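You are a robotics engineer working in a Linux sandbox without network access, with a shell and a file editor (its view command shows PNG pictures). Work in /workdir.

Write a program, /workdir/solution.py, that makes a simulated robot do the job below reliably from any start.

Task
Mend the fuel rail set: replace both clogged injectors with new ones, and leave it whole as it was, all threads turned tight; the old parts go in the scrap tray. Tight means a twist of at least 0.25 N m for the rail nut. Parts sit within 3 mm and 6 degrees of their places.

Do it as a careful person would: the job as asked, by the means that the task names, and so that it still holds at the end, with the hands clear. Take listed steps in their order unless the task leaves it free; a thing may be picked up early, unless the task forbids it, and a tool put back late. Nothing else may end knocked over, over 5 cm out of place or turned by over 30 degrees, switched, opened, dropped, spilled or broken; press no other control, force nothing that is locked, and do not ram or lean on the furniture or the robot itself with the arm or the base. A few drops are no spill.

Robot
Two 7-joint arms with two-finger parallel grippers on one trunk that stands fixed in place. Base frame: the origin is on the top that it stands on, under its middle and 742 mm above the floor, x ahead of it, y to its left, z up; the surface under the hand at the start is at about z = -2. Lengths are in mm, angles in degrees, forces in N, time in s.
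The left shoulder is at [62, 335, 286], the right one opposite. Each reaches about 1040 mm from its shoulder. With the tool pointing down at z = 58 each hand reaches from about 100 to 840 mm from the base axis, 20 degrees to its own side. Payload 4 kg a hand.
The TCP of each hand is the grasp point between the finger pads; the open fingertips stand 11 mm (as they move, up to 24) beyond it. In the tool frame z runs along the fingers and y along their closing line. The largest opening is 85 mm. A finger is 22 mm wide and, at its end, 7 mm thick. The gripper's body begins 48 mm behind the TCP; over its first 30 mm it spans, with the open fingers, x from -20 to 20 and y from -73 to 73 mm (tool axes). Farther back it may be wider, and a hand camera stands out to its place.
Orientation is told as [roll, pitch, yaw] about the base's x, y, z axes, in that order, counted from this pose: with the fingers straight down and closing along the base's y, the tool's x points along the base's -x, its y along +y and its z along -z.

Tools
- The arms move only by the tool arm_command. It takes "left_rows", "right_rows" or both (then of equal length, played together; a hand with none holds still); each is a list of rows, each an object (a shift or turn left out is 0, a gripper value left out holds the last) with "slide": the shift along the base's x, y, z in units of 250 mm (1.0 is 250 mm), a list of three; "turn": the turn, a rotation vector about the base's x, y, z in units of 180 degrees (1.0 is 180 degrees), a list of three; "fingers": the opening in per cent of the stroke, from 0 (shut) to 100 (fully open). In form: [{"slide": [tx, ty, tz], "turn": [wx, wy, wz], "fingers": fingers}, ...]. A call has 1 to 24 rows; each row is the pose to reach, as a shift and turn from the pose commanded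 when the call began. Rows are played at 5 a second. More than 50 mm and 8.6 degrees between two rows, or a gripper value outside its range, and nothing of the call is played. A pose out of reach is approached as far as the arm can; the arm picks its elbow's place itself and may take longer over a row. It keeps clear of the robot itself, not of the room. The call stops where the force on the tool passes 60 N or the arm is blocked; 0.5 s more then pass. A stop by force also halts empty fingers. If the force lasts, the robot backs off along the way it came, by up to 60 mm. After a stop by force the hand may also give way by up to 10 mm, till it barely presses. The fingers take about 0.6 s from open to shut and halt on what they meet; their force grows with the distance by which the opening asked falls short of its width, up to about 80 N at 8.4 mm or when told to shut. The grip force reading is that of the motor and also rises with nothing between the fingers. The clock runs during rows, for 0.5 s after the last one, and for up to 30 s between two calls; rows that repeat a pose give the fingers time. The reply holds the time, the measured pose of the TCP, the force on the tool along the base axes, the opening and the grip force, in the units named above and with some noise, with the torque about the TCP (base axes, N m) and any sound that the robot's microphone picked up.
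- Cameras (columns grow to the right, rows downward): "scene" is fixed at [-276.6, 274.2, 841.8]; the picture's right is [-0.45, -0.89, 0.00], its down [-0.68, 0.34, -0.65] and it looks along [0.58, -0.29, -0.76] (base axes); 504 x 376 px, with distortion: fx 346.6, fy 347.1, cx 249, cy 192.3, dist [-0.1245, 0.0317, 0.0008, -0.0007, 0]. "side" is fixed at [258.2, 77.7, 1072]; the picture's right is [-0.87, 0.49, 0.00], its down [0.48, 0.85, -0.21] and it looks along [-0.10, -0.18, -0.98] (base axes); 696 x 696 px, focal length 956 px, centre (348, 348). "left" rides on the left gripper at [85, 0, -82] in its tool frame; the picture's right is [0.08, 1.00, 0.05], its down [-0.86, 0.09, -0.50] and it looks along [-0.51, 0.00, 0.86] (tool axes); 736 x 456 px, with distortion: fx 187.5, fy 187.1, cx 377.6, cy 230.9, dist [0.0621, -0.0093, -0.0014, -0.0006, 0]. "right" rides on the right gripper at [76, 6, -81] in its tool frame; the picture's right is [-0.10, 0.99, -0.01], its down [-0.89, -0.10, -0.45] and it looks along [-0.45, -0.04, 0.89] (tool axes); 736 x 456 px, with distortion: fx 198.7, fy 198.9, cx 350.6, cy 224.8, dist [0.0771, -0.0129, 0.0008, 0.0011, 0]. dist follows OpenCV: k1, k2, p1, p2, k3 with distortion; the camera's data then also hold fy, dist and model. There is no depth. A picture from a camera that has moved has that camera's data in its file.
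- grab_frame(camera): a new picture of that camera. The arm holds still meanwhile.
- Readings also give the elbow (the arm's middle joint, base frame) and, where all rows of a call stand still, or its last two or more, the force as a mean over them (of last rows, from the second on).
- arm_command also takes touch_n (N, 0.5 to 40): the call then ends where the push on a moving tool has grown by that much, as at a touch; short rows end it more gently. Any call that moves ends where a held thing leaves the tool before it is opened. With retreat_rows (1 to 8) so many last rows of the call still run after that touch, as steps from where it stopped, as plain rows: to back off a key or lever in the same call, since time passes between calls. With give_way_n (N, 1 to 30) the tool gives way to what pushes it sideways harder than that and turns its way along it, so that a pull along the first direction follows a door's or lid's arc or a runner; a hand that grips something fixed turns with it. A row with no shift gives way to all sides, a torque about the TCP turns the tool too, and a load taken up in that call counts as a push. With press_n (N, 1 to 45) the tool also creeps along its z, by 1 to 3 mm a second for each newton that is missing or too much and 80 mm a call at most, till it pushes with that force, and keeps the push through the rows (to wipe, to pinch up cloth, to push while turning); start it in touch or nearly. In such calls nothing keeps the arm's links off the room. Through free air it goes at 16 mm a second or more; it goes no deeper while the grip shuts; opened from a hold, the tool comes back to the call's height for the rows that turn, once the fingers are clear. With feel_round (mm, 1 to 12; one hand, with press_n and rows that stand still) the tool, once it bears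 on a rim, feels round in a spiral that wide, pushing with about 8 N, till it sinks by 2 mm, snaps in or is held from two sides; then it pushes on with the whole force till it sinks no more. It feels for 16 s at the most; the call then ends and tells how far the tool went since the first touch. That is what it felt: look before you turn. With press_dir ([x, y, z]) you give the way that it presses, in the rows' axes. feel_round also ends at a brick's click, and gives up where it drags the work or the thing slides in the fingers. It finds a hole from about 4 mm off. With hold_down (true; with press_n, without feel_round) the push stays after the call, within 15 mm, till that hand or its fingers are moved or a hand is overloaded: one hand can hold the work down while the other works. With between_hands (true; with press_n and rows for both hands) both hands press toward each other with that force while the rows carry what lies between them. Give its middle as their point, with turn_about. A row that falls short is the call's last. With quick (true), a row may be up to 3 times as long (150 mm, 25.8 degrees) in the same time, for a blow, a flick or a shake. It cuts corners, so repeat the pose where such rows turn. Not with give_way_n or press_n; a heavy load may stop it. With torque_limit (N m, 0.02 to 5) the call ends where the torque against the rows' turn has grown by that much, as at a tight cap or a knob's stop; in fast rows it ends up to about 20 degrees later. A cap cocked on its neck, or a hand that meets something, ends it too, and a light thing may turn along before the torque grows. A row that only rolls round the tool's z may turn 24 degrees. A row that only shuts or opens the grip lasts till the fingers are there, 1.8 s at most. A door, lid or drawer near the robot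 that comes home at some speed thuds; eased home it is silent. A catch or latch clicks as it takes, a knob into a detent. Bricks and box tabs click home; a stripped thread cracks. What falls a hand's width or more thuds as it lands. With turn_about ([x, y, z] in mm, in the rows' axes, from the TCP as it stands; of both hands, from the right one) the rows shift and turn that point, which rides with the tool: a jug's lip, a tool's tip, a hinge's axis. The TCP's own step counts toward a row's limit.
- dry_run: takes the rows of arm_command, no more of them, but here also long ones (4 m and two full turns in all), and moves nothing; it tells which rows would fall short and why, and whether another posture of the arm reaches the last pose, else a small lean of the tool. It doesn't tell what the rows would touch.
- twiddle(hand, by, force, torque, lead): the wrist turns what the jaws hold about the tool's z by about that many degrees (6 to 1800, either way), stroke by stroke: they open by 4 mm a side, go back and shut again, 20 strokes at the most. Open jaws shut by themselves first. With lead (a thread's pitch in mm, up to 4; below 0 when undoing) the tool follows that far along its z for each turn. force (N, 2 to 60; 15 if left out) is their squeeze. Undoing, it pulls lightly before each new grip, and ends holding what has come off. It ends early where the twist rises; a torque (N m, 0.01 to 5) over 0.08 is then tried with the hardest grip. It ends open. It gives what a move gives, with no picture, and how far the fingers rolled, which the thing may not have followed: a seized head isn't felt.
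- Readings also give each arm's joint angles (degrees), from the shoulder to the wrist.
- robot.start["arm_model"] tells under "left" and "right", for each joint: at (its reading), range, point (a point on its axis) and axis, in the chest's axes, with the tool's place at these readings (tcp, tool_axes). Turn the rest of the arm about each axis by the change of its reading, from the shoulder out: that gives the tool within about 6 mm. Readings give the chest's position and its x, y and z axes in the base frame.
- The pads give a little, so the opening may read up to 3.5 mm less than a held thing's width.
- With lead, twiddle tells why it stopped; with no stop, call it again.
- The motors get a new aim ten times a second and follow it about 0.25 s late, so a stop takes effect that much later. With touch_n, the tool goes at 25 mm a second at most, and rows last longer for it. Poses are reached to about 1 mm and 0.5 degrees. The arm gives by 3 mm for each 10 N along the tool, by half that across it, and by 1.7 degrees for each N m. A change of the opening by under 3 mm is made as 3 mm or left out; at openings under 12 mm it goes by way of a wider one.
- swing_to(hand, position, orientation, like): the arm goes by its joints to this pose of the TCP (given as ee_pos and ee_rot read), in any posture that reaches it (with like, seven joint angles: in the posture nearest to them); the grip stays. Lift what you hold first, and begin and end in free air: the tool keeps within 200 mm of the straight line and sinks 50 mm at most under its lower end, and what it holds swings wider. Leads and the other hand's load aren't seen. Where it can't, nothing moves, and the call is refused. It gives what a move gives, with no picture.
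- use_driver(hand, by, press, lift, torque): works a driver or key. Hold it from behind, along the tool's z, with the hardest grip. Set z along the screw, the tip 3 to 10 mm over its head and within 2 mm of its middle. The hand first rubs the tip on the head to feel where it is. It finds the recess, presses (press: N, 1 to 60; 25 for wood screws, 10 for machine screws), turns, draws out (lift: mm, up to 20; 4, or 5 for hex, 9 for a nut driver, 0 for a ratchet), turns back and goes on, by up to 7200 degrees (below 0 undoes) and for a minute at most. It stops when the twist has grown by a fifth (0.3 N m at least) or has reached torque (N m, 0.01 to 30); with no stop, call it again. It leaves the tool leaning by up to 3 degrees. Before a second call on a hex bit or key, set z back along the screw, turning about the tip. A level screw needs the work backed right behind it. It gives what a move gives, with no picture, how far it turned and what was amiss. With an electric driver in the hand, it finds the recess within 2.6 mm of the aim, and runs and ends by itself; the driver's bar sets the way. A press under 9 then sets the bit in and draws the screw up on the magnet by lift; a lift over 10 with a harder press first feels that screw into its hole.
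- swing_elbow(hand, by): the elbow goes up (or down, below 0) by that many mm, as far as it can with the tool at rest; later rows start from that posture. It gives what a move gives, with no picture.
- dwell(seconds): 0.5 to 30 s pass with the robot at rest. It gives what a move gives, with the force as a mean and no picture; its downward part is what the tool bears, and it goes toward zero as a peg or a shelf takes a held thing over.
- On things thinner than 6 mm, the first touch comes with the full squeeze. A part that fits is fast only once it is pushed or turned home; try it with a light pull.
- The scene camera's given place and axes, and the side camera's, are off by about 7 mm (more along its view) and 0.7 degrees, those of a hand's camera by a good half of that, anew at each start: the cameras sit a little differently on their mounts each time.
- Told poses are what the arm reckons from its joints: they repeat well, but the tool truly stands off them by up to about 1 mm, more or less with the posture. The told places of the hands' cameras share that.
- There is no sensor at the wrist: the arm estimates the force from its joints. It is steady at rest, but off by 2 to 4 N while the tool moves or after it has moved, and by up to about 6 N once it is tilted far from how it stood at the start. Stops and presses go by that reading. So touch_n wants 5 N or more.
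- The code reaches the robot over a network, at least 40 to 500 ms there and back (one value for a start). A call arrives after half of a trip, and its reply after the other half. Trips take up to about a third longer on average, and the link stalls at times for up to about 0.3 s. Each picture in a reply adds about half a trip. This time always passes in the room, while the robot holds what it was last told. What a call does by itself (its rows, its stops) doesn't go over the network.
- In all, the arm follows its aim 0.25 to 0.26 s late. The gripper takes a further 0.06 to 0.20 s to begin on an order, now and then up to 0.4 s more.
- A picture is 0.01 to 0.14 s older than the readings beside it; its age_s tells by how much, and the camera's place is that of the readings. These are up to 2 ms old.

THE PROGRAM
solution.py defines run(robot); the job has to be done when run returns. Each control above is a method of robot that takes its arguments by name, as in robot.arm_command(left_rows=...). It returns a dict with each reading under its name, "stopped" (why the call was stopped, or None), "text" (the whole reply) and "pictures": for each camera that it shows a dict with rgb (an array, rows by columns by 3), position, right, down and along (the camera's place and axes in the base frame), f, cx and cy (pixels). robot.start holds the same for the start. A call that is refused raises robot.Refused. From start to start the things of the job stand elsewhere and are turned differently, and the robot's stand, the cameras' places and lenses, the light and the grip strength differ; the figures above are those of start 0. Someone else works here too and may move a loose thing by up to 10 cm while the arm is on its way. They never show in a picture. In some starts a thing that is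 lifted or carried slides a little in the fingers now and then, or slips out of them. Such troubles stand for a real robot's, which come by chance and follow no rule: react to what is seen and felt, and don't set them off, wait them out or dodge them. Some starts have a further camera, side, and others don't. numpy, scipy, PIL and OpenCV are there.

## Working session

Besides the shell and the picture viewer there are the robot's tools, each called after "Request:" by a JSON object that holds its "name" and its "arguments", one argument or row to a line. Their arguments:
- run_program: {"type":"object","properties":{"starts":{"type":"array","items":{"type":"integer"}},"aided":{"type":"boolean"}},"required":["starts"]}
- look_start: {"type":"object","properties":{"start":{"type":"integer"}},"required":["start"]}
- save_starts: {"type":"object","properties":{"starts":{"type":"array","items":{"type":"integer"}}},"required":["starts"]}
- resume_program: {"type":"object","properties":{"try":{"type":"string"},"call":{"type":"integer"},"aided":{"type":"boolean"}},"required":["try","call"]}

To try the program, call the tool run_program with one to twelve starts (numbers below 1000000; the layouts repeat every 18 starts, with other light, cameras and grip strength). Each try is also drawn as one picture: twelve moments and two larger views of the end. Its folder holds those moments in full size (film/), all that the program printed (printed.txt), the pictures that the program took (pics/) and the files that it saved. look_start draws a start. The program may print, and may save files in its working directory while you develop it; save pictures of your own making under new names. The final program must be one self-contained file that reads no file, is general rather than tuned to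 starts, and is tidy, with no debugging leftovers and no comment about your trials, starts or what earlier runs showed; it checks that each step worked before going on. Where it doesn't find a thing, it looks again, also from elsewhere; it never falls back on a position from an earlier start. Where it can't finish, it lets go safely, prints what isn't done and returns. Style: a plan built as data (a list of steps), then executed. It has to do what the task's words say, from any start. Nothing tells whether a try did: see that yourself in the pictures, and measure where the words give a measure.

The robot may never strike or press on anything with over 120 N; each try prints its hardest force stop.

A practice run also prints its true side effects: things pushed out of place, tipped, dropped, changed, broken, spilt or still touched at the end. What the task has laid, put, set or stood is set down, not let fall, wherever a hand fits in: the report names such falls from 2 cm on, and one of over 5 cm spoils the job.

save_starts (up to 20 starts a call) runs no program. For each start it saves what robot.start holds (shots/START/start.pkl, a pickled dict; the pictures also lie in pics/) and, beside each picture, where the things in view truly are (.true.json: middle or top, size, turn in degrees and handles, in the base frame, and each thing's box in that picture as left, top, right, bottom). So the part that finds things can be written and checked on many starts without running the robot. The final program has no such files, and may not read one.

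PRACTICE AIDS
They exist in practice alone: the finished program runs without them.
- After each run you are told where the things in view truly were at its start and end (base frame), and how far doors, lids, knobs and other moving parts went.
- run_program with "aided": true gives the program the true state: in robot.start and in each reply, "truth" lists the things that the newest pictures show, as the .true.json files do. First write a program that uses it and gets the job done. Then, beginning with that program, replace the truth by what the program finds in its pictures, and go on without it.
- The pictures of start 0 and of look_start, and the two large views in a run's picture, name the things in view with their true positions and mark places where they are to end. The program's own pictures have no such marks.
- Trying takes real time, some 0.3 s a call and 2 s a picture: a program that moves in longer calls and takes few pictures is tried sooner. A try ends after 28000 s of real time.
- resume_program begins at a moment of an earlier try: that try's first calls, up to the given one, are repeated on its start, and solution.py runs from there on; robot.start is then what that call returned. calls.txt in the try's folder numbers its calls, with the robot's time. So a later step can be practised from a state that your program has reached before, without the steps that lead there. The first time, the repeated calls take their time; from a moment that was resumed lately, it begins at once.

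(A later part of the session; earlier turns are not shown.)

```bash
cd /workdir/dev; cat src/i_steps.py
```

```text
# ---------------------------------------------------------------- the steps

PITCH, STROKE = 1.25, 260
PUSH_LIMIT, TWIST_LIMIT, PROOF_TWIST = 50.0, 0.6, 0.3
FAR_TRAY = 14.0


def ring_offsets(*radii):
    return [(0, 0, 0)] + [turn(Z * way) @ (radius, 0, 0) for radius in radii for way in (0, 180, 60, 240, 120, 300)]


def find_everything(worker):
    views = worker.first_views + worker.survey(SURVEY)
    try:
        worker.bench = Bench(views)
    except Trouble:
        worker.bench = Bench(views + worker.survey(WIDER_SURVEY))


def choose_stroke(worker, nut):
    """The hand that can best turn a nut on its stud, the heading in the middle of its stroke, and the stroke's span."""
    options = []
    for hand, (span, middle) in itertools.product(worker.hands, ((STROKE, 0), (170, -45), (170, 0), (170, 45))):
        middle += heading(nut.pose.at - hand.shoulder)
        poses = [nut.top_grasp(middle + angle, upright(nut.pose.at)).tool for angle in np.linspace(-span, span, 14) / 2]
        cost = (STROKE - span) / 40 + hand.reach_to(nut.pose.at) / 300
        options.append((cost, hand, poses, nut.top_width + PLAY, middle, span))
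    hand, _, _, middle, span = worker.choose(options, [nut, worker.bench.rail], ample=6)
    return hand, middle, span


def look_at_nut(worker, hand, nut, middle, stroke):
    """Finds a nut on its stud from three sides, ends above it where the stroke begins, and returns the views."""
    worker.go(hand, from_above(nut.pose.at + 55 * Z, middle), OPEN)
    views = [hand.look()]
    for angle in (stroke / 2, -stroke):
        hand.roll(angle)
        hand.move(hand.aim)
        views.append(hand.look())
    pose, match = nut.find(views, nut.middle(), 0, worker.bench.table)
    if match < GOOD_MATCH - 0.1 or pose.axes[2, 2] < 0.7:
        worker.locate(nut)
        nut.mounted = nut.home is None or norm(nut.pose.at - nut.home.at) < 15
        raise Trouble("the nut is not seen on its stud")
    nut.pose = pose
    return views


def grip_nut(worker, hand, nut, higher=0.0):
    grasp = nut.top_grasp(heading(hand.aim.axes[:, 0]), nut.pose.moved(higher * Z))
    hand.set_gap(grasp.width + PLAY)
    worker.close_on(hand, nut, grasp)


def regrip_nut(hand, angle):
    """Lets go of a nut, rolls the hand and grips it again."""
    width = hand.gap
    hand.set_gap(width + PLAY)
    hand.roll(angle)
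    hand.set_gap(0)
    if abs(hand.gap - width) > 3.5:
        raise Trouble("the nut is no longer between the fingers")


def unscrew(worker, number):
    bench, nut = worker.bench, worker.bench.nuts[number]
    hand, middle, span = choose_stroke(worker, nut)
    views = look_at_nut(worker, hand, nut, middle, span)
    bench.fit_to_ear(views, number)
    grip_nut(worker, hand, nut)
    grip = nut.top_grasp(0, upright(ORIGIN)).tool.inverse()
    for _ in range(0, 12 * 360, span):
        before = hand.pose @ grip
        if hand.roll(span, span / 360 * PITCH):
            raise Trouble("the nut does not turn")
        nut.pose = hand.pose @ grip
        if nut.pose.at[2] > bench.studs[number][2] + 4 and not hand.is_held_down():
            break
        regrip_nut(hand, -span)
    else:
        raise Trouble("the nut does not come off")
    hand.feel(-8 * Z)
    nut.pose = hand.pose @ grip
    nut.home = nut.pose.moved((before.at - nut.pose.at) * (0.5, 0.5, 0))
    worker.lift(hand, nut, Grasp(hand.pose, hand.gap), 25)


def put_aside(worker, thing):
    worker.park(worker.fetch(thing), [thing.taker])


def take_off_nut(worker, number):
    nut = worker.bench.nuts[number]
    if nut.mounted:
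        unscrew(worker, number)
    put_aside(worker, nut)


def reach_for(worker, thing, cost_of):
    """Brings a hand above a thing on the set, and returns it with its grasp. An arm pulls best close in."""
    costs = {hand: cost_of(hand) + max(0, hand.reach_to(thing.pose.at) - 430) / 12 for hand in worker.hands}
    options = [(costs[hand], hand, [grasp.tool], grasp.width + PLAY, grasp)
               for hand in worker.hands for grasp in thing.grasps(worker.bench.table)]
    hand, _, gap, grasp = worker.choose(options, [thing])
    worker.go(hand, grasp.tool.backed(45), gap)
    return hand, grasp


def take_off_rail(worker):
    bench, rail = worker.bench, worker.bench.rail
    if rail.mounted:
        bench.fit_to_studs()
        hand, grasp = reach_for(worker, rail, lambda hand: hand.reach_to(bench.tray.at) / 1000)
        worker.close_on(hand, rail, grasp)
        worker.lift(hand, rail, grasp)
    put_aside(worker, rail)


def choose_tray_place(worker, hand, injector, grip):
    """A tool pose that lays an injector in the tray, and its cost; the flatter, the better."""
    tray, gap, options = worker.bench.tray, (hand.gap if hand.held else injector.top_width) + PLAY, []
    for tilt, way, roll in itertools.product((62, 52, 40, 27, 15), range(0, 360, 30), range(0, 360, 45)):
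        ahead, across = (turn(Z * way) @ tray.axes).T[:2]
        tool = from_above(ORIGIN, heading(ahead) + roll).turned(across * -tilt)
        middle, lowest = injector.middle(tool @ grip), np.vstack(injector.parts(tool @ grip))[:, 2].min()
        cost = (middle[2] - lowest) / 6 + tilt / 100 + 0.5 * abs(tool.axes[2, 1])
        for aside in (-24, 24, 0):
            placed = tool.moved(tray.at + aside * across - middle * (1, 1, 0) + (5 - lowest) * Z)
            poses = [placed, placed.moved(40 * Z), placed.backed(35)]
            options.append((cost + (aside == 0), hand, poses, gap, cost))
    _, (tool, *_), _, cost = worker.choose(options, least=4, ample=12)
    return tool, cost + strain(hand.side, tool)


def tray_cost(worker, hand, injector, grip):
    try:
        cost = choose_tray_place(worker, hand, injector, grip)[1]
    except NoRoom:
        return FAR_TRAY
    worker.tried.pop()
    return cost


def pull_injector(worker, injector):
    grip = injector.top_grasp(0, upright(ORIGIN)).tool.inverse()
    costs = {hand: tray_cost(worker, hand, injector, grip) + FAR_TRAY * (hand is injector.taker)
             for hand in worker.hands}
    hand, grasp = reach_for(worker, injector, costs.get)
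    if Injector(injector.pose, injector.scale).overlap([hand.look()]) > 0.3:
        raise Trouble("the injector that was taken for clogged looks good")
    worker.close_on(hand, injector, grasp)
    worker.lift(hand, injector, grasp)


def look_at_tray(worker, hand):
    """Finds the tray anew, and returns the view that shows it."""
    bench = worker.bench
    for distances in ((150, 190), FAR_LOOKS[1:]):
        views = worker.look_at(bench.tray.at, distances, [hand], count=1)
        found = find_tray(views, bench.table)
        if found and abs(found[1] - bench.tray_size).max() < 10:
            bench.tray = found[0]
            return views
    raise Trouble("the scrap tray is not in view")


def scrap_injector(worker, number):
    bench = worker.bench
    injector = bench.seated[bench.clogged_seats[number]]
    if injector.mounted:
        pull_injector(worker, injector)
    try:
        hand = (worker.holder_of(injector)
                or worker.pick_up(injector, lambda hand, *_: hand.reach_to(bench.tray.at) / 200))
    except NoRoom:
        if bench.is_in_tray(injector):
            print("A clogged injector has fallen into the tray, where no hand fits round it.")
            return
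        raise
    if tray_cost(worker, hand, injector, hand.grip) >= FAR_TRAY:
        worker.park(hand, worker.hands)
        hand = worker.pick_up(injector, lambda other, *_: FAR_TRAY * (other is hand))
    look_at_tray(worker, hand)
    tool = choose_tray_place(worker, hand, injector, hand.grip)[0]
    worker.go(hand, tool.moved(60 * Z))
    hand.move(tool.moved(20 * Z))
    if hand.feel(-22 * Z) and not hand.is_at(tool, 12):
        raise Trouble("the injector did not come down in the tray")
    worker.let_go(hand)
    others = [part for other in bench.seated if other is not injector for part in other.parts()]
    views = [view.without(others) for view in look_at_tray(worker, hand)]
    pose, match = injector.find(views, injector.middle(), 50, bench.table)
    if match > FAINT_MATCH:
        injector.pose = pose
    if not bench.is_in_tray(injector):
        injector.lost = True
        raise Trouble("the injector does not lie in the tray")


def snap_in(worker, hand):
    """Presses the held injector home in its seat and lets go of it."""
    hand.snapped = False
    worker.lower_home(hand, 19, 6, ring_offsets(2.2, 4.2), 15)
    hand.press(PUSH_LIMIT)
    if not hand.snapped:
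        raise Trouble("the injector does not snap into its seat")
    injector = hand.leave()
    injector.pose, injector.mounted = injector.home, True
    worker.let_go(hand)


def look_at_seat(worker, injector):
    """Finds a seated injector's pose from straight above, where its connector stands out."""
    middle, options = injector.middle(), []
    for hand, facing, height in itertools.product(worker.hands, range(0, 360, 20), (120, 150, 190)):
        tool = from_above(ORIGIN, facing)
        tool = tool.moved(middle + height * Z - tool(hand.mount.at))
        shift, vector = hand.aim.way_to(tool)
        options.append((height / 60 + norm(shift) / 300 + norm(vector) / 300, hand, [tool], OPEN))
    hand, (tool,), _ = worker.choose(options, least=10, ample=25)
    worker.go(hand, tool, OPEN)
    views = [hand.look()]
    turned = [injector.home.turned(Z * yaw) for yaw in range(0, 360, 10)]
    pose = max(turned, key=lambda pose: injector.overlap(views, pose))
    x = align(views, lambda x: injector.outlines(pose.nudged((x[0], x[1], 0, 0, 0, x[2])))[:1], (3, 3, 15))[0]
    if injector.overlap(views, pose.nudged((x[0], x[1], 0, 0, 0, x[2]))) < 0.5:
        raise Trouble("the new injector is not seen in its seat")
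    injector.pose = pose.turned(Z * x[2])


def fit_new_injector(worker, number):
    """Puts a new injector in, and again as long as its connector does not point like the others."""
    bench = worker.bench
    injector = bench.spares[number]
    injector.home = bench.seated[bench.clogged_seats[number]].home
    for slack in (3.0, 3.5, 4.0, 5.0):
        if not injector.mounted:
            snap_in(worker, worker.fetch(injector))
        look_at_seat(worker, injector)
        if abs(injector.pose.way_to(injector.home)[1][2]) < slack:
            return
        hand, grasp = reach_for(worker, injector, lambda hand: norm(hand.aim.at - injector.pose.at) / 300)
        worker.close_on(hand, injector, grasp)
        worker.lift(hand, injector, grasp, 18)
    raise Trouble("the injector's connector does not point the right way")


def put_back_rail(worker):
    rail = worker.bench.rail
    if not rail.mounted:
        hand = worker.fetch(rail)
        worker.lower_home(hand, 22, 6, ring_offsets(1.6) + [(0, 0, 0.6), (0, 0, -0.6)] + ring_offsets(3.2), 15)
        hand.snapped = False
        hand.press(20)
        if not hand.is_at(hand.tool_for_load(rail.home), 4.5):
            raise Trouble("the rail is not down on its posts")
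        rail.mounted = True
        worker.let_go(hand)


def start_nut(worker, nut):
    """Sets a nut on its stud and turns it until the thread holds it."""
    hand = worker.fetch(nut)
    worker.lower_home(hand, 10, 2, ring_offsets(1.6, 3.0))
    nut.mounted = True
    hand.leave()
    hand.roll(-120, -PITCH / 3, torque_limit=TWIST_LIMIT)
    worker.let_go(hand)


def turn_down(worker, hand, nut, span, height):
    """Turns a nut down from this height, to the twist limit or past the turns it needs. Tells whether it is tight."""
    grip_nut(worker, hand, nut, 3)
    grip, lowest = hand.pose.inverse() @ nut.pose, hand.aim.at[2] - max(height, 0)
    for _ in range(0, int(max(height + 0.5, 2) / PITCH * 360), span):
        if hand.roll(-span, max(-span / 360 * PITCH, lowest - hand.aim.at[2]), torque_limit=TWIST_LIMIT):
            break
        regrip_nut(hand, span)
    nut.pose = hand.pose @ grip
    hand.set_gap(hand.gap + PLAY / 2)
    tight = hand.meets_twist(PROOF_TWIST)
    worker.let_go(hand)
    return tight


def screw_on_nut(worker, number):
    """Turns a nut down in rounds, until a round with the hardest grip no longer sinks it."""
    nut, seat, last = worker.bench.nuts[number], worker.bench.studs[number][2], np.inf
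    if not nut.mounted:
        start_nut(worker, nut)
    hand, middle, span = choose_stroke(worker, nut)
    look_at_nut(worker, hand, nut, middle, -span)
    while nut.pose.at[2] < last - 0.9:
        last = nut.pose.at[2]
        tight = turn_down(worker, hand, nut, span, last - seat)
        look_at_nut(worker, hand, nut, middle, -span)
    if nut.pose.at[2] > seat + 3.5:
        unscrew(worker, number)
        raise Trouble("the nut does not go down on the rail")
    if not tight:
        print(f"A rail nut is down, but the pads slip on it below {PROOF_TWIST} N m; it may not be tight.")


def clear_hands(worker):
    """Sets down whatever is still held and brings both hands to rest."""
    for hand in sorted(worker.hands, key=lambda hand: bool(hand.held)):
        if hand.held:
            worker.park(hand, [hand])
        worker.send_to_rest(hand)


PLAN = [("find the set, the tray and the new injectors", find_everything),
        ("take off the first rail nut", take_off_nut, 0),
        ("take off the second rail nut", take_off_nut, 1),
        ("take off the rail", take_off_rail),
        ("scrap the first clogged injector", scrap_injector, 0),
        ("scrap the second clogged injector", scrap_injector, 1),
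        ("fit the first new injector", fit_new_injector, 0),
        ("fit the second new injector", fit_new_injector, 1),
        ("put the rail back", put_back_rail),
        ("screw the first rail nut on tight", screw_on_nut, 0),
        ("screw the second rail nut on tight", screw_on_nut, 1),
        ("bring the hands clear", clear_hands)]
ATTEMPTS = 8


def carry_out(worker, title, step, *arguments):
    """Tries a step until it has worked, and tells whether it has. Each step takes up from the state that it finds."""
    worker.tried.clear()
    for _ in range(ATTEMPTS):
        try:
            step(worker, *arguments)
            return True
        except worker.troubles as trouble:
            print(f"Trouble in the step '{title}': {trouble}.")
            with contextlib.suppress(*worker.troubles):
                worker.draw_back()
    return False


def run(robot):
    worker = Worker(robot)
    for number, step in enumerate(PLAN):
        if not carry_out(worker, *step):
            carry_out(worker, *PLAN[-1])
            print("Not done: " + "; ".join(title for title, *_ in PLAN[number:-1] or [step]) + ".")
            return
    print("The fuel rail set is mended.")
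```

```bash
cd /workdir/dev; cat src/e_hands.py
```

```text
# ---------------------------------------------------------------- the hands

FREE_ROOM = 25.0
TOUCH = 10.0
GIVE = 0.3


def true_camera_shift(view):
    """How far a hand camera truly is off its told place, found from where it sees the open fingers.

    The view is given in the tool frame, and so is the shift.
    """
    h, t = OPEN / 2, fingertip(OPEN)
    edges = [(np.multiply(a, (1, side, 1)), np.multiply(b, (1, side, 1)), side) for side in (-1, 1)
             for a, b in (((-11, h, t - 30), (-11, h, t - 4)), ((-6.5, h, t), (7.5, h, t)))]
    points = np.vstack([np.linspace(a, b, 10) for a, b, _ in edges])
    along = np.repeat([unit(b - a) * side for a, b, side in edges], 10, axis=0)
    normals = unit(view.project(points + along) - view.project(points))[:, ::-1] * (1, -1)
    across = np.arange(-14, 14.1, 0.7)
    shifts = box(across, across, np.arange(-14, 14.1, 2)) @ axes_from(view.camera.at, Y).T
    pixels, light = view.project(points - shifts[:, None]), np.log(view.tint("light") + 20)
    contrast = np.clip(sample(light, pixels + normals) - sample(light, pixels - normals), -0.6, 0.6).mean(1)
    shift = shifts[contrast.argmax()]
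    for _ in range(3):
        seen = find_edges(view, "dark", view.project(points - shift), normals, 2)[0]
        shift = least_squares(lambda d: ((view.project(points - d) - seen) * normals).sum(1), shift,
                              loss="soft_l1", f_scale=0.3).x
    return shift


class Hand:
    """One arm with its gripper and camera. `readings` is shared by both hands."""

    def __init__(self, robot, name, readings):
        self.robot, self.name, self.readings = robot, name, readings
        self.side = 1 if name == "left" else -1
        self.shoulder = SHOULDER * (1, self.side, 1)
        self.rest = from_above((370, 540 * self.side, 380), 60 * self.side)
        self.aim = self.pose
        self.mount = self.pose.inverse() @ camera_of(robot.start["pictures"][name])
        self.correction = upright(true_camera_shift(View(robot.start["pictures"][name], self.mount)) @ self.mount.axes)
        self.held, self.grasp, self.held_gap, self.snapped = None, None, 0.0, False
        self.grip = self.first_grip = self.grip_bias = None
        self.random = np.random.default_rng(0)

    def read(self, what):
        return np.array(self.readings[f"{self.name}_{what}"], float)

    @property
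    def pose(self):
        rotation = Rotation.from_euler("xyz", self.read("ee_rot"), degrees=True)
        return Pose(self.read("ee_pos"), rotation.as_matrix() @ DOWN)

    @property
    def gap(self):
        return float(self.read("finger_gap"))

    @property
    def push(self):
        """The force with which the tool pushes down; below 0 it pulls."""
        return self.read("contact_force")[2]

    @property
    def load(self):
        """The parts of what is held, in the tool frame."""
        return self.held.parts(self.grip) if self.held else []

    def reach_to(self, point):
        return norm((point - self.shoulder)[:2])

    def heard(self, sound):
        return any(line.startswith("heard") and sound in line for line in self.readings["text"].splitlines())

    def arm_parts(self, tool=None):
        """The arm's links as they stand, or as they would with the tool at a pose."""
        elbow = elbow_for(self.side, tool) if tool else self.read("elbow")
        return [rod(self.shoulder, elbow, 62), rod(elbow, (tool or self.pose).backed(HAND_LENGTH).at, 55)]

    def parts(self, tool=None):
        return self.arm_parts(tool) + (tool or self.pose).place(gripper_parts(self.gap) + WRIST_PARTS + self.load)

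    def gauge(self, obstacles, gap=None):
        """A function that tells how much room the arm and its load would have with the tool at a pose."""
        points = hand_points(round(gap or self.gap))
        points = np.vstack([points, wireframe(self.load, 15)]) if self.held else points

        def room(tool):
            forearm = np.linspace(elbow_for(self.side, tool), tool.backed(HAND_LENGTH).at, 8)
            return obstacles.clearance(tool(points), obstacles.clearance(forearm, 105) - 50)

        return room

    def look(self, picture=None):
        """The view of a picture from its camera, or else of a new one."""
        picture = picture or self.robot.grab_frame(camera=self.name)["pictures"][self.name]
        view = View(picture, camera_of(picture) @ self.correction)
        return view.without((camera_of(picture) @ self.mount.inverse()).place(gripper_parts(self.gap)))

    def take(self, thing, grasp):
        """Notes that the fingers have shut on a thing, which brings it to their middle."""
        self.held, self.grasp, self.held_gap = thing, grasp, self.gap
        self.grip = (grasp.tool.inverse() @ thing.pose).moved(grasp.tool.local(self.pose.at) * (-1, 0, -1))
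        if grasp.hold == "top":
            self.know_grip(self.grip, self.look())

    def see_grip(self, view):
        return self.held.fit_in_hand([view.seen_from(self.pose)], self.first_grip)

    def know_grip(self, grip, view):
        """Takes a measure of the grip, and notes by how much the hand's own view is off it."""
        self.grip = self.first_grip = grip
        self.grip_bias = self.see_grip(view).inverse() @ grip

    def check_grip(self):
        """Looks how far a thing held by its top has slid in the fingers, and tells whether it is still held so."""
        if abs(self.gap - self.held_gap) > 2.5:
            self.grasp.hold = "awkward"
        if self.grasp.hold == "top":
            self.grip = self.see_grip(self.look()) @ self.grip_bias
        return self.grasp.hold == "top"

    def tool_for_load(self, pose):
        """The tool pose that brings the held thing to a pose."""
        return pose @ self.grip.inverse()

    def leave(self):
        """Notes that the held thing stays where it is now."""
        thing, self.held = self.held, None
        thing.pose = self.pose @ self.grip
        return thing

    def rows(self, poses):
        """The rows for poses, with turns that run on smoothly past half a revolution."""
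        rows, last = [], ORIGIN
        for shift, vector in map(self.aim.way_to, poses):
            last = min(vector, vector - 360 * unit(vector), key=lambda v: norm(v - last))
            rows.append({"slide": (shift / 250).tolist(), "turn": (last / 180).tolist()})
        return rows

    def note(self, reply, aim=None):
        """Takes in the reply to a call that moved this arm."""
        self.readings.update(reply)
        self.aim = self.pose if aim is None or reply["stopped"] else aim
        self.snapped = self.heard("snap") or self.snapped and not self.heard("pop")
        if self.held and (self.gap < self.held_gap / 2 or "left the tool" in reply["text"]):
            thing = self.leave()
            thing.lost = True
            raise Trouble(f"the {thing.name} slipped out of the {self.name} hand")

    def command(self, rows, **options):
        """Plays rows and tells whether they were stopped."""
        aim = self.aim.moved(np.multiply(rows[-1].get("slide", ORIGIN), 250))
        aim = aim.turned(np.multiply(rows[-1].get("turn", ORIGIN), 180))
        self.note(self.robot.arm_command(**{f"{self.name}_rows": rows}, **options), aim)
        if "out of reach" in self.readings["text"]:
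            self.aim = self.pose
            raise Trouble(f"the {self.name} arm cannot reach its place")
        return bool(self.readings["stopped"])

    def set_gap(self, gap):
        self.command([{"fingers": float(np.clip(gap / 85 * 100, 0, 100))}])

    def is_at(self, pose, slack):
        shift, vector = self.pose.way_to(pose)
        return norm(shift) < slack and norm(vector) < slack * 0.6

    def follow(self, poses):
        """Goes through poses in free air and comes to rest at the last."""
        poses = [*poses, poses[-1]]
        for first in range(0, len(poses), 24):
            if self.command(self.rows(poses[first:first + 24])):
                raise Trouble(f"the {self.name} arm was stopped on its way")
        if not self.is_at(poses[-1], 2.0):
            self.command([{}, {}])
        if not self.is_at(poses[-1], 8.0):
            raise Trouble(f"the {self.name} arm did not get to its place")

    def line(self, goal, step, start=None):
        start = start or self.aim
        shift, vector = start.way_to(goal)
        count = int(max(norm(shift) / step, norm(vector) / 8)) + 1
        return [start.moved(shift * k / count).turned(vector * k / count) for k in range(1, count + 1)]

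    def move(self, goal, step=30):
        self.follow(self.line(goal, step))

    def settle(self, goal):
        """Goes to a pose and corrects what the readings show to be left over."""
        for slack in (0.4, 0.8, 1.0):
            if self.is_at(goal, slack):
                break
            self.aim = self.pose
            self.move(goal)

    def shift(self, vector, step=30, **options):
        """Shifts the aim, in touch with things or not, and tells whether that was stopped."""
        return self.command(self.rows(self.line(self.aim.moved(vector), step)), **options)

    def feel(self, vector, force=TOUCH):
        """Shifts slowly and tells whether that ended at a touch. A touch counts once it is felt twice."""
        end, way, first_touch = self.aim.at + vector, unit(vector), None
        while self.shift(vector, max(2.0, norm(vector) / 23), touch_n=force):
            vector = way * ((end - self.aim.at) @ way)
            if vector @ way < GIVE * force + 1 or first_touch is not None and norm(self.aim.at - first_touch) < 1:
                return True
            first_touch = self.aim.at
        return False

    def press(self, force):
        """Pushes down until a snap is heard or the force is reached, and eases off."""
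        for _ in range(18):
            if self.snapped or self.push >= force or self.shift(-np.clip((force - self.push) / 10, 0.7, 2) * Z):
                break
        self.shift(max(self.push, 0) * GIVE * Z)

    def is_held_down(self):
        """Tells by a light pull whether what the fingers grip is fast."""
        height = self.pose.at[2]
        self.shift(4 * Z)
        rise = self.pose.at[2] - height
        self.shift(-4 * Z)
        return rise < 2.5

    def roll(self, angle, rise=0.0, step=11, **options):
        """Turns the upright tool about the vertical, and tells whether that was stopped."""
        count = int(abs(angle) / step) + 1
        axis = -self.aim.axes[:, 2]
        return self.command([{"turn": (axis * angle * k / count / 180).tolist(),
                              "slide": [0, 0, rise * k / count / 250]}
                             for k in range(1, count + 1)], **options)

    def meets_twist(self, torque):
        """Tightens what the fingers grip a little further, and tells whether it resists with this torque."""
        self.note(self.robot.twiddle(hand=self.name, by=30, force=60, torque=torque))
        return "torque asked" in str(self.readings["stopped"])

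    def can_bend_to(self, pose):
        joints = joints_for(self.side, pose)
        return all(JOINTS_POSSIBLE[k, 0] <= joints[k] <= JOINTS_POSSIBLE[k, 1] for k in (3, 5))

    def raised(self, pose, height):
        """The pose lifted toward a height, as far as the joints allow."""
        while pose.at[2] < height and self.can_bend_to(pose.moved(20 * Z)):
            pose = pose.moved(20 * Z)
        return pose

    def drawn_clear(self, pose, room):
        """The pose drawn back until it has room round it, as far as the joints allow."""
        best, most = pose, room(pose)
        for backed in map(pose.backed, range(15, 160, 15)):
            if most >= FREE_ROOM or not self.can_bend_to(backed):
                break
            best, most = max((best, most), (backed, room(backed)), key=lambda pair: pair[1])
        return best

    def arc(self, first, last):
        """The tool poses by which the joints go straight from one posture to another."""
        postures = np.linspace(first, last, int(abs(last - first).max() / 3) + 2)
        fine = [tool_for(self.side, joints) for joints in postures]
        steps = [max(norm(shift) / 40, norm(vector) / 7) for shift, vector in map(Pose.way_to, fine, fine[1:])]
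        even_steps = np.linspace(0, sum(steps), int(sum(steps) + 1.99))
        shares = np.interp(even_steps, np.cumsum([0] + steps), np.linspace(0, 1, len(fine)))
        return [tool_for(self.side, first + (last - first) * share) for share in shares[1:]]

    def search(self, first, last, is_free):
        """A free route between postures, from trees of short moves grown at both ends; None if they do not meet."""
        def nearest(tree, joints):
            return min(tree, key=lambda path: norm((path[-1] - joints) * JOINT_LEVERS))

        trees = [[first]], [[last]]
        for count in range(1200):
            target = self.random.uniform(*JOINTS_POSSIBLE.T)
            path = nearest(trees[count % 2], target)
            way = target - path[-1]
            path = path + [path[-1] + way * min(1, self.random.uniform(4, 25) / norm(way * JOINT_LEVERS))]
            if is_free(self.arc(*path[-2:])):
                trees[count % 2].append(path)
                rest = nearest(trees[1 - count % 2], path[-1])
                if is_free(self.arc(path[-1], rest[-1])):
                    path, route = (rest + path[::-1] if count % 2 else path + rest[::-1]), []
                    while len(path) > 1:
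                        far = next((k for k in range(len(path) - 1, 1, -1) if is_free(self.arc(path[0], path[k]))), 1)
                        route, path = route + self.arc(path[0], path[far]), path[far:]
                    return route
        return None

    def routes(self, start, goal, room):
        """Free routes between two poses: those that rise, cross and sink, the lowest first; then searched ones."""
        def is_free(route):
            return all(-120 < pose.at[0] < 720 and abs(pose.at[1]) < 660 and room(pose) >= needed
                       for pose in route[1::2] + route[::2])

        needed = min(FREE_ROOM, room(start), room(goal)) - 3
        for height in (0, 120, 180, 240, 320, 420):
            up, down = self.raised(start, height), self.raised(goal, height)
            crossing = self.arc(joints_for(self.side, up), joints_for(self.side, down))
            route = self.line(up, 40, start) + crossing + self.line(goal, 30, down)
            if is_free(route):
                yield route
        for needed in (needed, needed, min(needed, 12)):
            route = self.search(joints_for(self.side, start), joints_for(self.side, goal), is_free)
            if route:
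                yield route

    def can_follow(self, poses):
        some = poses[::-(len(poses) // 24 + 1)][::-1]
        try:
            return "every row is in reach" in self.robot.dry_run(**{f"{self.name}_rows": self.rows(some)})["text"]
        except self.robot.Refused:
            return False

    def ease_posture(self):
        """Rolls the wrist back from beyond half a turn and brings the elbow up, which is where routes expect them."""
        wrist = self.read("joint angles")[6]
        if abs(wrist - joints_for(self.side, self.pose)[6]) > 260:
            self.roll(0.3 * wrist * self.side)
        for _ in range(3):
            if norm(self.read("elbow") - elbow_for(self.side, self.pose)) > 130:
                self.note(self.robot.swing_elbow(hand=self.name, by=400))

    def is_wound_up(self):
        joints = self.read("joint angles")
        return abs(joints[0]) > 160 or abs(joints - joints_for(self.side, self.pose)).max() > 120

    def unwind(self):
        """From rest, goes by the joints to the posture that routes expect there."""
        angles = Rotation.from_matrix(self.rest.axes @ DOWN).as_euler("xyz", degrees=True)
        with contextlib.suppress(self.robot.Refused):
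            self.note(self.robot.swing_to(hand=self.name, position=self.rest.at.tolist(), orientation=angles.tolist(),
                                          like=joints_for(self.side, self.rest).tolist()))

    def travel(self, goal, obstacles, gap=None):
        """Goes to a pose, clear of the obstacles, and arrives with this opening."""
        room, present_room = self.gauge(obstacles, gap), self.gauge(obstacles)
        if room(goal) < -3:
            raise NoRoom(f"there is no room for the {self.name} hand at its place")
        way_out = self.drawn_clear(self.aim, lambda pose: min(room(pose), present_room(pose)))
        if way_out is not self.aim:
            self.move(way_out)
        if gap and abs(gap - self.gap) > 2:
            self.set_gap(gap)
        self.ease_posture()
        way_in, self.aim = self.drawn_clear(goal, room), self.pose
        for route in self.routes(self.aim, way_in, room):
            route += self.line(goal, 25, way_in)
            if self.can_follow(route):
                self.follow(route)
                self.ease_posture()
                return
        raise NoRoom(f"the {self.name} arm finds no way to its place")
```

```bash
cd /workdir/dev; cat src/f_things.py
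```

```text
# ---------------------------------------------------------------- the loose things

WORK_AREA = (-80, 760), (-680, 680)
FAINT_MATCH, GOOD_MATCH = 0.3, 0.55
FIXED = 1e-3


@dataclass(eq=False)
class Grasp:
    """A way to take a thing. `laying` are the tool's axes for setting it down again, unless it then points down.

    Held by its "top" a thing can be mounted, by its "side" handed over; if the hold is "awkward", only set down.
    """
    tool: Pose
    width: float
    hold: str = "top"
    cost: float = 0.0
    laying: np.ndarray = None


def above_table(tool, width, table):
    """A tool pose, drawn back as far as the opened fingertips need to clear the table."""
    lowest = tool(box((-11, 11), (-width / 2 - 13, width / 2 + 13), (fingertip(width),)))[:, 2].min()
    return tool.backed(max(0, table + 1.5 - lowest) / max(-tool.axes[2, 2], 0.1))


@dataclass(eq=False)
class Thing:
    """A loose part with its pose as last seen or left. `home` is where `taker` took it off the set."""
    pose: Pose
    scale: float
    mounted: bool = True
    lost: bool = False
    home: Pose = None
    taker: Hand = None

    slides, sure_outlines = (FIXED, 3, FIXED, FIXED), 2

    def parts(self, pose=None):
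        return (pose or self.pose).place(self.shape, self.scale)

    def middle(self, pose=None):
        return (pose or self.pose)(self.middle_height * self.scale * Z)

    def centred(self, middle, axes):
        """The pose with these axes in which its middle is at a point."""
        return Pose(middle, axes).backed(self.middle_height * self.scale)

    def nudged(self, pose, change):
        """A pose shifted and turned about the thing's middle, in its own axes."""
        pose = Pose(self.middle(pose), pose.axes).nudged(change)
        return self.centred(pose.at, pose.axes)

    def top_grasp(self, facing, pose=None):
        """The grasp along the thing's own z, with the camera toward this heading in the thing's frame."""
        width = self.top_width * self.scale
        tool = from_above((self.tip_height * self.scale + fingertip(width)) * Z, facing)
        return Grasp((pose or self.pose) @ tool, width)

    def grasps(self, table):
        if self.pose.axes[2, 2] > 0.7:
            return [self.top_grasp(facing) for facing in self.facings]
        return self.lying_grasps(table)

    def homes(self):
        """The poses in which it may go back on the set."""
        return [self.home]

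    def find(self, views, near, reach, table):
        """The pose round a place in which it matches the views best, and how well, from 0 to 1."""
        fits = [fit for fit in self.fits(views, near, reach, table) if -8 < self.middle(fit[0])[2] - table < 175]
        return max(fits, key=lambda fit: fit[1], default=(self.pose, 0.0))

    def seen_at(self, pose):
        """Takes a sighting, unless it only confirms where a hand has left the thing, which is known more exactly."""
        if self.lost or norm(np.vstack(self.parts(pose)) - np.vstack(self.parts())).max() > self.sight_error:
            self.pose, self.lost = pose, False

    def fit_in_hand(self, views, grip):
        """Refines the thing's pose in a hand from views that are given in the tool frame."""
        pivot = upright((fingertip(self.top_width) - 4) * Z)
        spreads, count, offsets = (*self.slides, 0.3, FIXED), self.sure_outlines, (0,)
        if len(views) > 1:
            spreads, count, offsets = (2, 2, 5, self.slides[3], 0.3, 3), None, (0, -4, 4)

        def slid(x):
            return pivot.nudged((x[0], 0, x[1], x[5], x[2], 0)) @ pivot.inverse() @ grip @ upright(ORIGIN, x[3])

        fits = []
        for aside, sunk, tilt in itertools.product(offsets, (0, 3.5, 7), offsets):
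            start = (aside, sunk, 0, 0, 0, 2 * tilt)
            x, shares = align(views, lambda x: self.outlines(slid(x + start).moved(x[4] * Y))[:count], spreads)
            fits.append((shares.mean() - norm(start) / 200, x + start))
        return slid(max(fits, key=lambda fit: fit[0])[1])


def is_on_edge(pose):
    return bool(abs(pose.axes[2, 2]) < 0.5)


def nut_outlines(pose, scale, faces=(1,)):
    """The edges of these faces and, of a nut on its edge, the whole body's outline."""
    body = [pose(NUT * scale)] * is_on_edge(pose)
    edges = [(tint, [pose(edge * scale)], body) for face in faces for tint, edge in NUT_EDGES[face]]
    return edges + [("any", body, [])] * len(body)


def dark_spots(view):
    """The pixels in the middle of small dark spots, the darkest first."""
    light = np.log(view.tint("light") + 10)
    depth = np.max([cv2.GaussianBlur(light, (0, 0), 2 * size) - cv2.GaussianBlur(light, (0, 0), size)
                    for size in (1, 1.8, 3.2, 5)], axis=0)
    peaks = (depth == cv2.dilate(depth, np.ones((9, 9)))) & (depth > 0.08) & (view.clear > 0)
    return np.argwhere(peaks)[np.argsort(-depth[peaks]), ::-1]


def loneliness(views, places):
    """For each place, how many times rougher all views are there than on the empty table round it."""
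    ratios, rings = [], lathe(*((0, radius) for radius in (4, 8, 11, 22, 26, 30)), sides=12).reshape(2, 3, 12, 3)
    for view in views:
        rough = cv2.morphologyEx(np.log(view.tint("light") + 10), cv2.MORPH_GRADIENT, np.ones((3, 3)))
        inner, outer = (sample(np.where(view.empty, rough, known), view.project(places[:, None, None] + ring)).max(1)
                        for known, ring in enumerate(rings))
        ratios.append(np.percentile(inner, 25, axis=1) / (np.percentile(outer, 65, axis=1) + 0.01))
    return np.min(ratios, axis=0)


class Nut(Thing):
    name, shape, facings = "nut", [NUT], dict.fromkeys(range(0, 360, 20), 0)
    middle_height, tip_height, top_width, sight_error = 7.5, 2.5, 24.6, 3.5

    def homes(self):
        return [upright(self.home.at, yaw) for yaw in self.facings]

    def outlines(self, pose):
        return nut_outlines(pose, self.scale)

    def likeness(self, views, middles, axes):
        """For each place, how much the views show a nut there: a dark hole in an even face with a sharp rim."""
        total = np.zeros(len(middles))
        for view, (side, rings) in itertools.product(views, NUT_RINGS.items()):
            facing = unit(view.camera.at - middles) @ axes[:, 2] * side > 0.25
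            pixels = view.project(middles[facing, None] + self.centred(ORIGIN, axes)(rings * self.scale))
            hole, face, inner, outer = np.split(np.log(sample(view.tint("light"), pixels) + 10), 4, axis=1)
            rim = np.minimum(abs(inner - outer), 0.5).mean(1)
            depth = np.minimum(np.median(face, axis=1) - hole.mean(1), 0.6)
            total[facing] += (rim + depth - 2 * face.std(1)).clip(0) * (sample(view.clear, pixels) > 0.99).all(1)
        return total

    def lying_flat(self, views, middle):
        """Its pose round this middle. With its boss up, the rim lies lower than the hole, and the face is uneven."""
        def hole(x):
            return [("dark", [top + x + lathe((0, 4.1)) * self.scale], [])]

        def rim(x):
            return [("any", [top + lathe((-1.75 - x[0], 11.9)) * self.scale], [])]

        half = self.middle_height * self.scale * Z
        top = middle + half
        top = top + align(views, hole, (2, 2, 2), (4, 3, 2))[0]
        step = 1.75 + align(views, rim, (4,), (2.5, 2.5, 2.5))[0][0]
        fan = np.multiply.outer(np.linspace(6.5, 10, 8) * self.scale, [turn(Z * way) @ X for way in range(-50, 51, 10)])
        lights = [sample(view.tint("light"), view.project(upright(top, heading(view.camera.at - top))(fan)))
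                  for view in views]
        unevenness = np.ptp(np.log(np.add(lights, 10)), axis=1).mean(1).min()
        return self.centred(top - half, DOWN if step + 15 * unevenness > 3.2 else np.eye(3))

    def fit(self, views, pose):
        sights = [unit(view.camera.at - pose.at) @ pose.axes[:, 2] for view in views]
        faces = tuple(side for side in NUT_EDGES if max(np.multiply(sights, side)) > 0.25) or (1,)

        def placed(x):
            return self.centred(self.middle(pose) + x[:3], turn(Z * x[3] * is_on_edge(pose)) @ pose.axes)

        x, shares = align(views, lambda x: nut_outlines(placed(x), self.scale, faces), (2, 2, 2, 10), (4, 3, 2.5, 2.5))
        return placed(x), shares[:2 * len(faces)].mean()

    def proven_fit(self, views, pose):
        """A fit that counts as far as each view shows a nut's face there or, on its edge, a thing that stands alone."""
        if not self.mounted and not is_on_edge(pose):
            pose = self.lying_flat(views, self.middle(pose))
        pose, match = self.fit(views, pose)
        middle = self.middle(pose)[None]
        if is_on_edge(pose):
            return pose, match * np.clip(loneliness(views, middle)[0] - 0.6, 0, 1)
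        return pose, match * np.clip([2 * self.likeness([view], middle, pose.axes) for view in views], 0, 1).mean()

    def fits(self, views, near, reach, table):
        """Fits close by and wherever a hole may be seen, flat or on edge. A lone rough spot is worth a closer look."""
        def behind_spots(heights):
            places = np.vstack([view.hit(spots, table + height) for view, spots in zip(views, holes) if len(spots)
                                for height in heights] + [near])
            return places[norm((places - near)[:, :2]) <= reach]

        holes, half = [dark_spots(view)[:150] for view in views], self.middle_height * self.scale
        flat, upended = behind_spots(np.arange(9, 170, 2.5)) - half * Z, behind_spots((8, 10, 12, 14, 16))
        close_by = near + box(np.arange(-9, 10), np.arange(-9, 10), np.arange(-10, 11, 2))
        trials = [(close_by, np.eye(3)), (flat, np.eye(3)), (flat, DOWN)]
        trials += [(upended + side * half * axes[:, 2], axes) for side in (-1, 1)
                   for axes in (turn(Z * yaw) @ turn(Y * 90) for yaw in range(0, 360, 15))]
        guesses = []
        for middles, axes in trials:
            likeness = self.likeness(views, middles, axes)
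            for _ in range(2):
                middle = middles[likeness.argmax()]
                guesses.append((likeness.max(), self.centred(middle, axes)))
                likeness[norm(middles - middle) < 20] = 0
        lonely = loneliness(views, np.array([self.middle(pose) for _, pose in guesses])) > 1.1
        guesses = [(likeness, pose) for (likeness, pose), alone in zip(guesses, lonely)
                   if likeness > 0.2 and (alone or not is_on_edge(pose))]
        fits = [self.proven_fit(views, pose) for _, pose in sorted(guesses, key=lambda guess: -guess[0])[:8]]
        spots = Chart.around((*near[:2], table + 10), reach + 1, 5).points.reshape(-1, 3)
        ratios = loneliness(views, spots)
        return fits + [(self.centred(spots[ratios.argmax()], turn(Y * 90)), min(ratios.max() / 6, GOOD_MATCH))]

    def grasps(self, table):
        """One that is not upright is rolled that way as it is set down; from a cramped place it is only taken out."""
        axis, width = self.pose.axes[:, 2], self.top_width * self.scale
        face = round(axis[2] * 0.75)
        grasps, roll = (super().grasps(table), 0) if face > 0 else ([], 72 if face else 48)
        ways = range(0, 360, 20) if face else [heading(axis)]
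        leans = -24, -12, 0, 12, 24, 32, 40
        for way, (facing, least, most), lean in itertools.product(ways, ((0, -40, 32), (180, -32, 40)), leans):
            ahead, across = turn(Z * way).T[:2]
            tool = from_above(self.middle() - ahead * lean / 6, way + facing).turned(across * lean)
            tool = above_table(tool.backed(fingertip(width) - 6), width, table)
            if roll and least + roll <= lean <= most:
                rolled = tool.turned(across * -roll)
                grasps.append(Grasp(tool, width, "awkward", max(lean, roll - lean) / 30, rolled.axes))
            grasps += [Grasp(tool @ upright((aside, 0, -3)), width, "awkward", 8 + abs(aside) / 7, tool.axes)
                       for aside in (-7, 0, 7)]
        return grasps


def rail_outlines(pose, scale, covers=()):
    valve = pose.place(RAIL_VALVE, scale)
    return [("blue", pose.place([RAIL_TUBE, *RAIL_EARS, *RAIL_CUPS], scale), [*valve, *covers]), ("any", valve, [])]


def blue_streak(views, height, shortest):
    """The middle and direction of the long blue patch at this height, and its length; None without one."""
    chart = Chart(*WORK_AREA, height, 2.5)
    blue = cv2.dilate(np.uint8(chart.votes(views, lambda view: view.mask("blue")) > 0.55), np.ones((7, 7)))
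    for pose, (length, width) in map(rectangle, chart.patches(blue, 16 * shortest)):
        if length > shortest and width < max(70, length / 4.5):
            return pose, length
    return None


class Rail(Thing):
    name, shape, facings = "rail", RAIL, {0: 0, 180: 0}
    middle_height, tip_height, top_width, sight_error = 22.0, 8.0, 22.0, 5.0

    def outlines(self, pose):
        return rail_outlines(pose, self.scale)

    def overlap(self, views, pose):
        return overlap(views, *self.outlines(pose)[0])

    def fit(self, views, pose):
        """Where it comes out nearly level, on its cups or on its side, it is fitted as level."""
        def refined(pose, turns, *reaches):
            x, shares = align(views, lambda x: self.outlines(self.nudged(pose, x)), (8, 5, 5, *turns), *reaches)
            return self.nudged(pose, x), shares

        pose, shares = refined(pose, (10, 3, 3), (12, 8, 6, 4, 3, 2.5))
        upward = np.round(pose.axes[2] * 0.6)
        if upward.any() and abs(pose.axes[2, 0]) < 0.04 and angle_between(pose.axes[2], upward) < 12:
            level = self.centred(self.middle(pose), turn(np.degrees(np.cross(pose.axes @ upward, Z))) @ pose.axes)
            pose, shares = refined(level, FIXED + 2 * abs(upward))
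        return pose, 0.6 * self.overlap(views, pose) + shares @ (0.3, 0.1)

    def fits(self, views, near, reach, table):
        """Fits from where it was, and from the ends of the blue streak in each view and in all of them together."""
        way, sightings = self.pose.axes[:, 0], []
        for view, streak in ((view, blue_streak([view], near[2], 140)) for view in views):
            if streak:
                pose, length = streak
                way = pose.axes[:, 0] * np.copysign(1, pose.axes[:, 0] @ way)
                sightings.append([(view, pose.at + end * way * length / 2) for end in (-1, 1)])
        guesses = []
        for group in [[ends] for ends in sightings] + [sightings] * (len(sightings) > 1):
            first, last = map(crossing, zip(*group))
            along, spare = unit(last - first), norm(last - first) / 2 - 178 * self.scale
            axes = axes_from(along, Z)[:, (2, 0, 1)]
            guesses += [self.centred((first + last) / 2 + shift * along, axes @ turn(X * roll))
                        for roll in range(0, 360, 90) for shift in (-spare, 0, spare)]
        guesses.sort(key=lambda pose: -self.overlap(views, pose))
        likeliest = max((self.fit(views, pose) for pose in [self.pose] + guesses[:3]), key=lambda fit: fit[1])
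        rolled = [self.nudged(likeliest[0], (0, 0, 0, roll, 0, 0)) for roll in (90, 180, 270)]
        return [likeliest] + [self.fit(views, pose) for pose in rolled]

    def lying_grasps(self, table):
        """Across the tube, between two cups or over one, so that its middle stays free for the other hand."""
        down = self.pose.axes[:, 1] * np.copysign(1, -self.pose.axes[2, 1])
        grasps = []
        for (x, low, cost), end, facing in itertools.product(((36, 0, 0), (72, 13, 0.5)), (-1, 1), (-1, 1)):
            width = (31 - low) * self.scale
            spot = self.pose(np.array([end * x, 0, (31 + low) / 2]) * self.scale)
            tool = Pose(spot, axes_from(down, self.pose.axes[:, 0] * facing))
            grasps.append(Grasp(above_table(tool.backed(fingertip(width) - 8), width, table), width, "side", cost))
        return grasps


@dataclass(eq=False)
class Injector(Thing):
    tint: str = "green"

    name, shape, facings = "injector", INJECTOR, {facing: (wrap(facing + 90) / 60) ** 2 for facing in range(0, 360, 15)}
    middle_height, tip_height, top_width, sight_error = 39.0, 55.0, 12.8, 0.0
    slides, sure_outlines = (FIXED, 3, 5, 10), 1

    def outlines(self, pose):
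        body, ends = pose.place(INJECTOR_BODY, self.scale), pose.place(INJECTOR_ENDS, self.scale)
        return [(self.tint, body, ends + pose.place(INJECTOR_SOCKET, self.scale)), ("any", ends, body),
                ("line", pose.place(INJECTOR_RINGS, self.scale), body + ends)]

    def overlap(self, views, pose=None):
        return overlap(views, *self.outlines(pose or self.pose)[0])

    def fit(self, views, pose):
        x, shares = align(views, lambda x: self.outlines(self.nudged(pose, x)), (4, 4, 4, 5, 5, 20))
        pose = self.nudged(pose, x)
        return pose, 0.6 * self.overlap(views, pose) + shares @ (0.2, 0.1, 0.1)

    def best_fits(self, views, guesses, count):
        """Fits from so many of the likeliest guesses that differ clearly."""
        different = []
        for guess in sorted(guesses, key=lambda pose: -self.overlap(views, pose)):
            if len(different) < count and all(norm(guess.way_to(other)[1]) > 35 for other in different):
                different.append(guess)
        return [self.fit(views, guess) for guess in different]

    def rolled_fits(self, views, pose):
        return self.best_fits(views, [pose @ upright(ORIGIN, roll) for roll in range(0, 360, 15)], 2)

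    def fits(self, views, near, reach, table):
        """Fits at the nearest patch of its colour, whichever way it lies or stands there."""
        chart, sightings = Chart.around(near, reach + 30, 1.5), []
        for view in views:
            patches = chart.patches(chart.votes([view], lambda view: view.mask(self.tint)) > 0.5, 150, 2500)
            middles = [patch.mean(0) for patch in patches if norm(patch.mean(0) - near) < reach]
            sightings += [(view, middle) for middle in sorted(middles, key=lambda middle: norm(middle - near))[:1]]
        if not sightings:
            return []
        middle, rests = crossing(sightings), [turn(Y * 90) @ turn(Z * roll) for roll in (10, 170, 270)] + [np.eye(3)]
        turned = [turn(Z * yaw) @ rest for yaw in range(0, 360, 15) for rest in rests]
        fits = self.best_fits(views, [self.centred(middle + 2 * axes[:, 1], axes) for axes in turned], 4)
        likeliest = max(fits, key=lambda fit: fit[1])[0]
        return fits + [fit for end_for_end in (0, 180)
                       for fit in self.rolled_fits(views, self.nudged(likeliest, (0, 0, 0, 0, end_for_end, 0)))]

    def lying_grasps(self, table):
        """Across the nozzle end or, where that is cramped, elsewhere."""
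        axis = self.pose.axes[:, 2]
        across, grasps = unit(np.cross(axis, Z)), []
        down, levelling = np.cross(axis, across), tilted(self.pose.axes, 90) @ self.pose.axes.T
        for (hold, height, width, closing, cost), pitch, lean, facing in itertools.product(
                [("side", 12, 17.8, across, 0), ("side", 17.5, 19.8, across, 0.7),
                 ("awkward", 62, 12.8, across, 0.5), ("awkward", 32, 63.5, axis, 0.5)],
                (0, -13, 13, -26, 26, -39, 39), (0, -9, 9), (-1, 1)):
            along = np.cross(closing, down)
            axes = turn(along * lean) @ turn(closing * pitch) @ axes_from(down, along * facing)
            spot, width = self.pose((height + 0.12 * pitch * (closing is across)) * self.scale * Z), width * self.scale
            tool = above_table(Pose(spot, axes).backed(fingertip(width) - 8), width, table)
            grasps.append(Grasp(tool, width, hold, cost + (pitch / 30) ** 2 + (lean / 8) ** 2, levelling @ axes))
        return grasps
```

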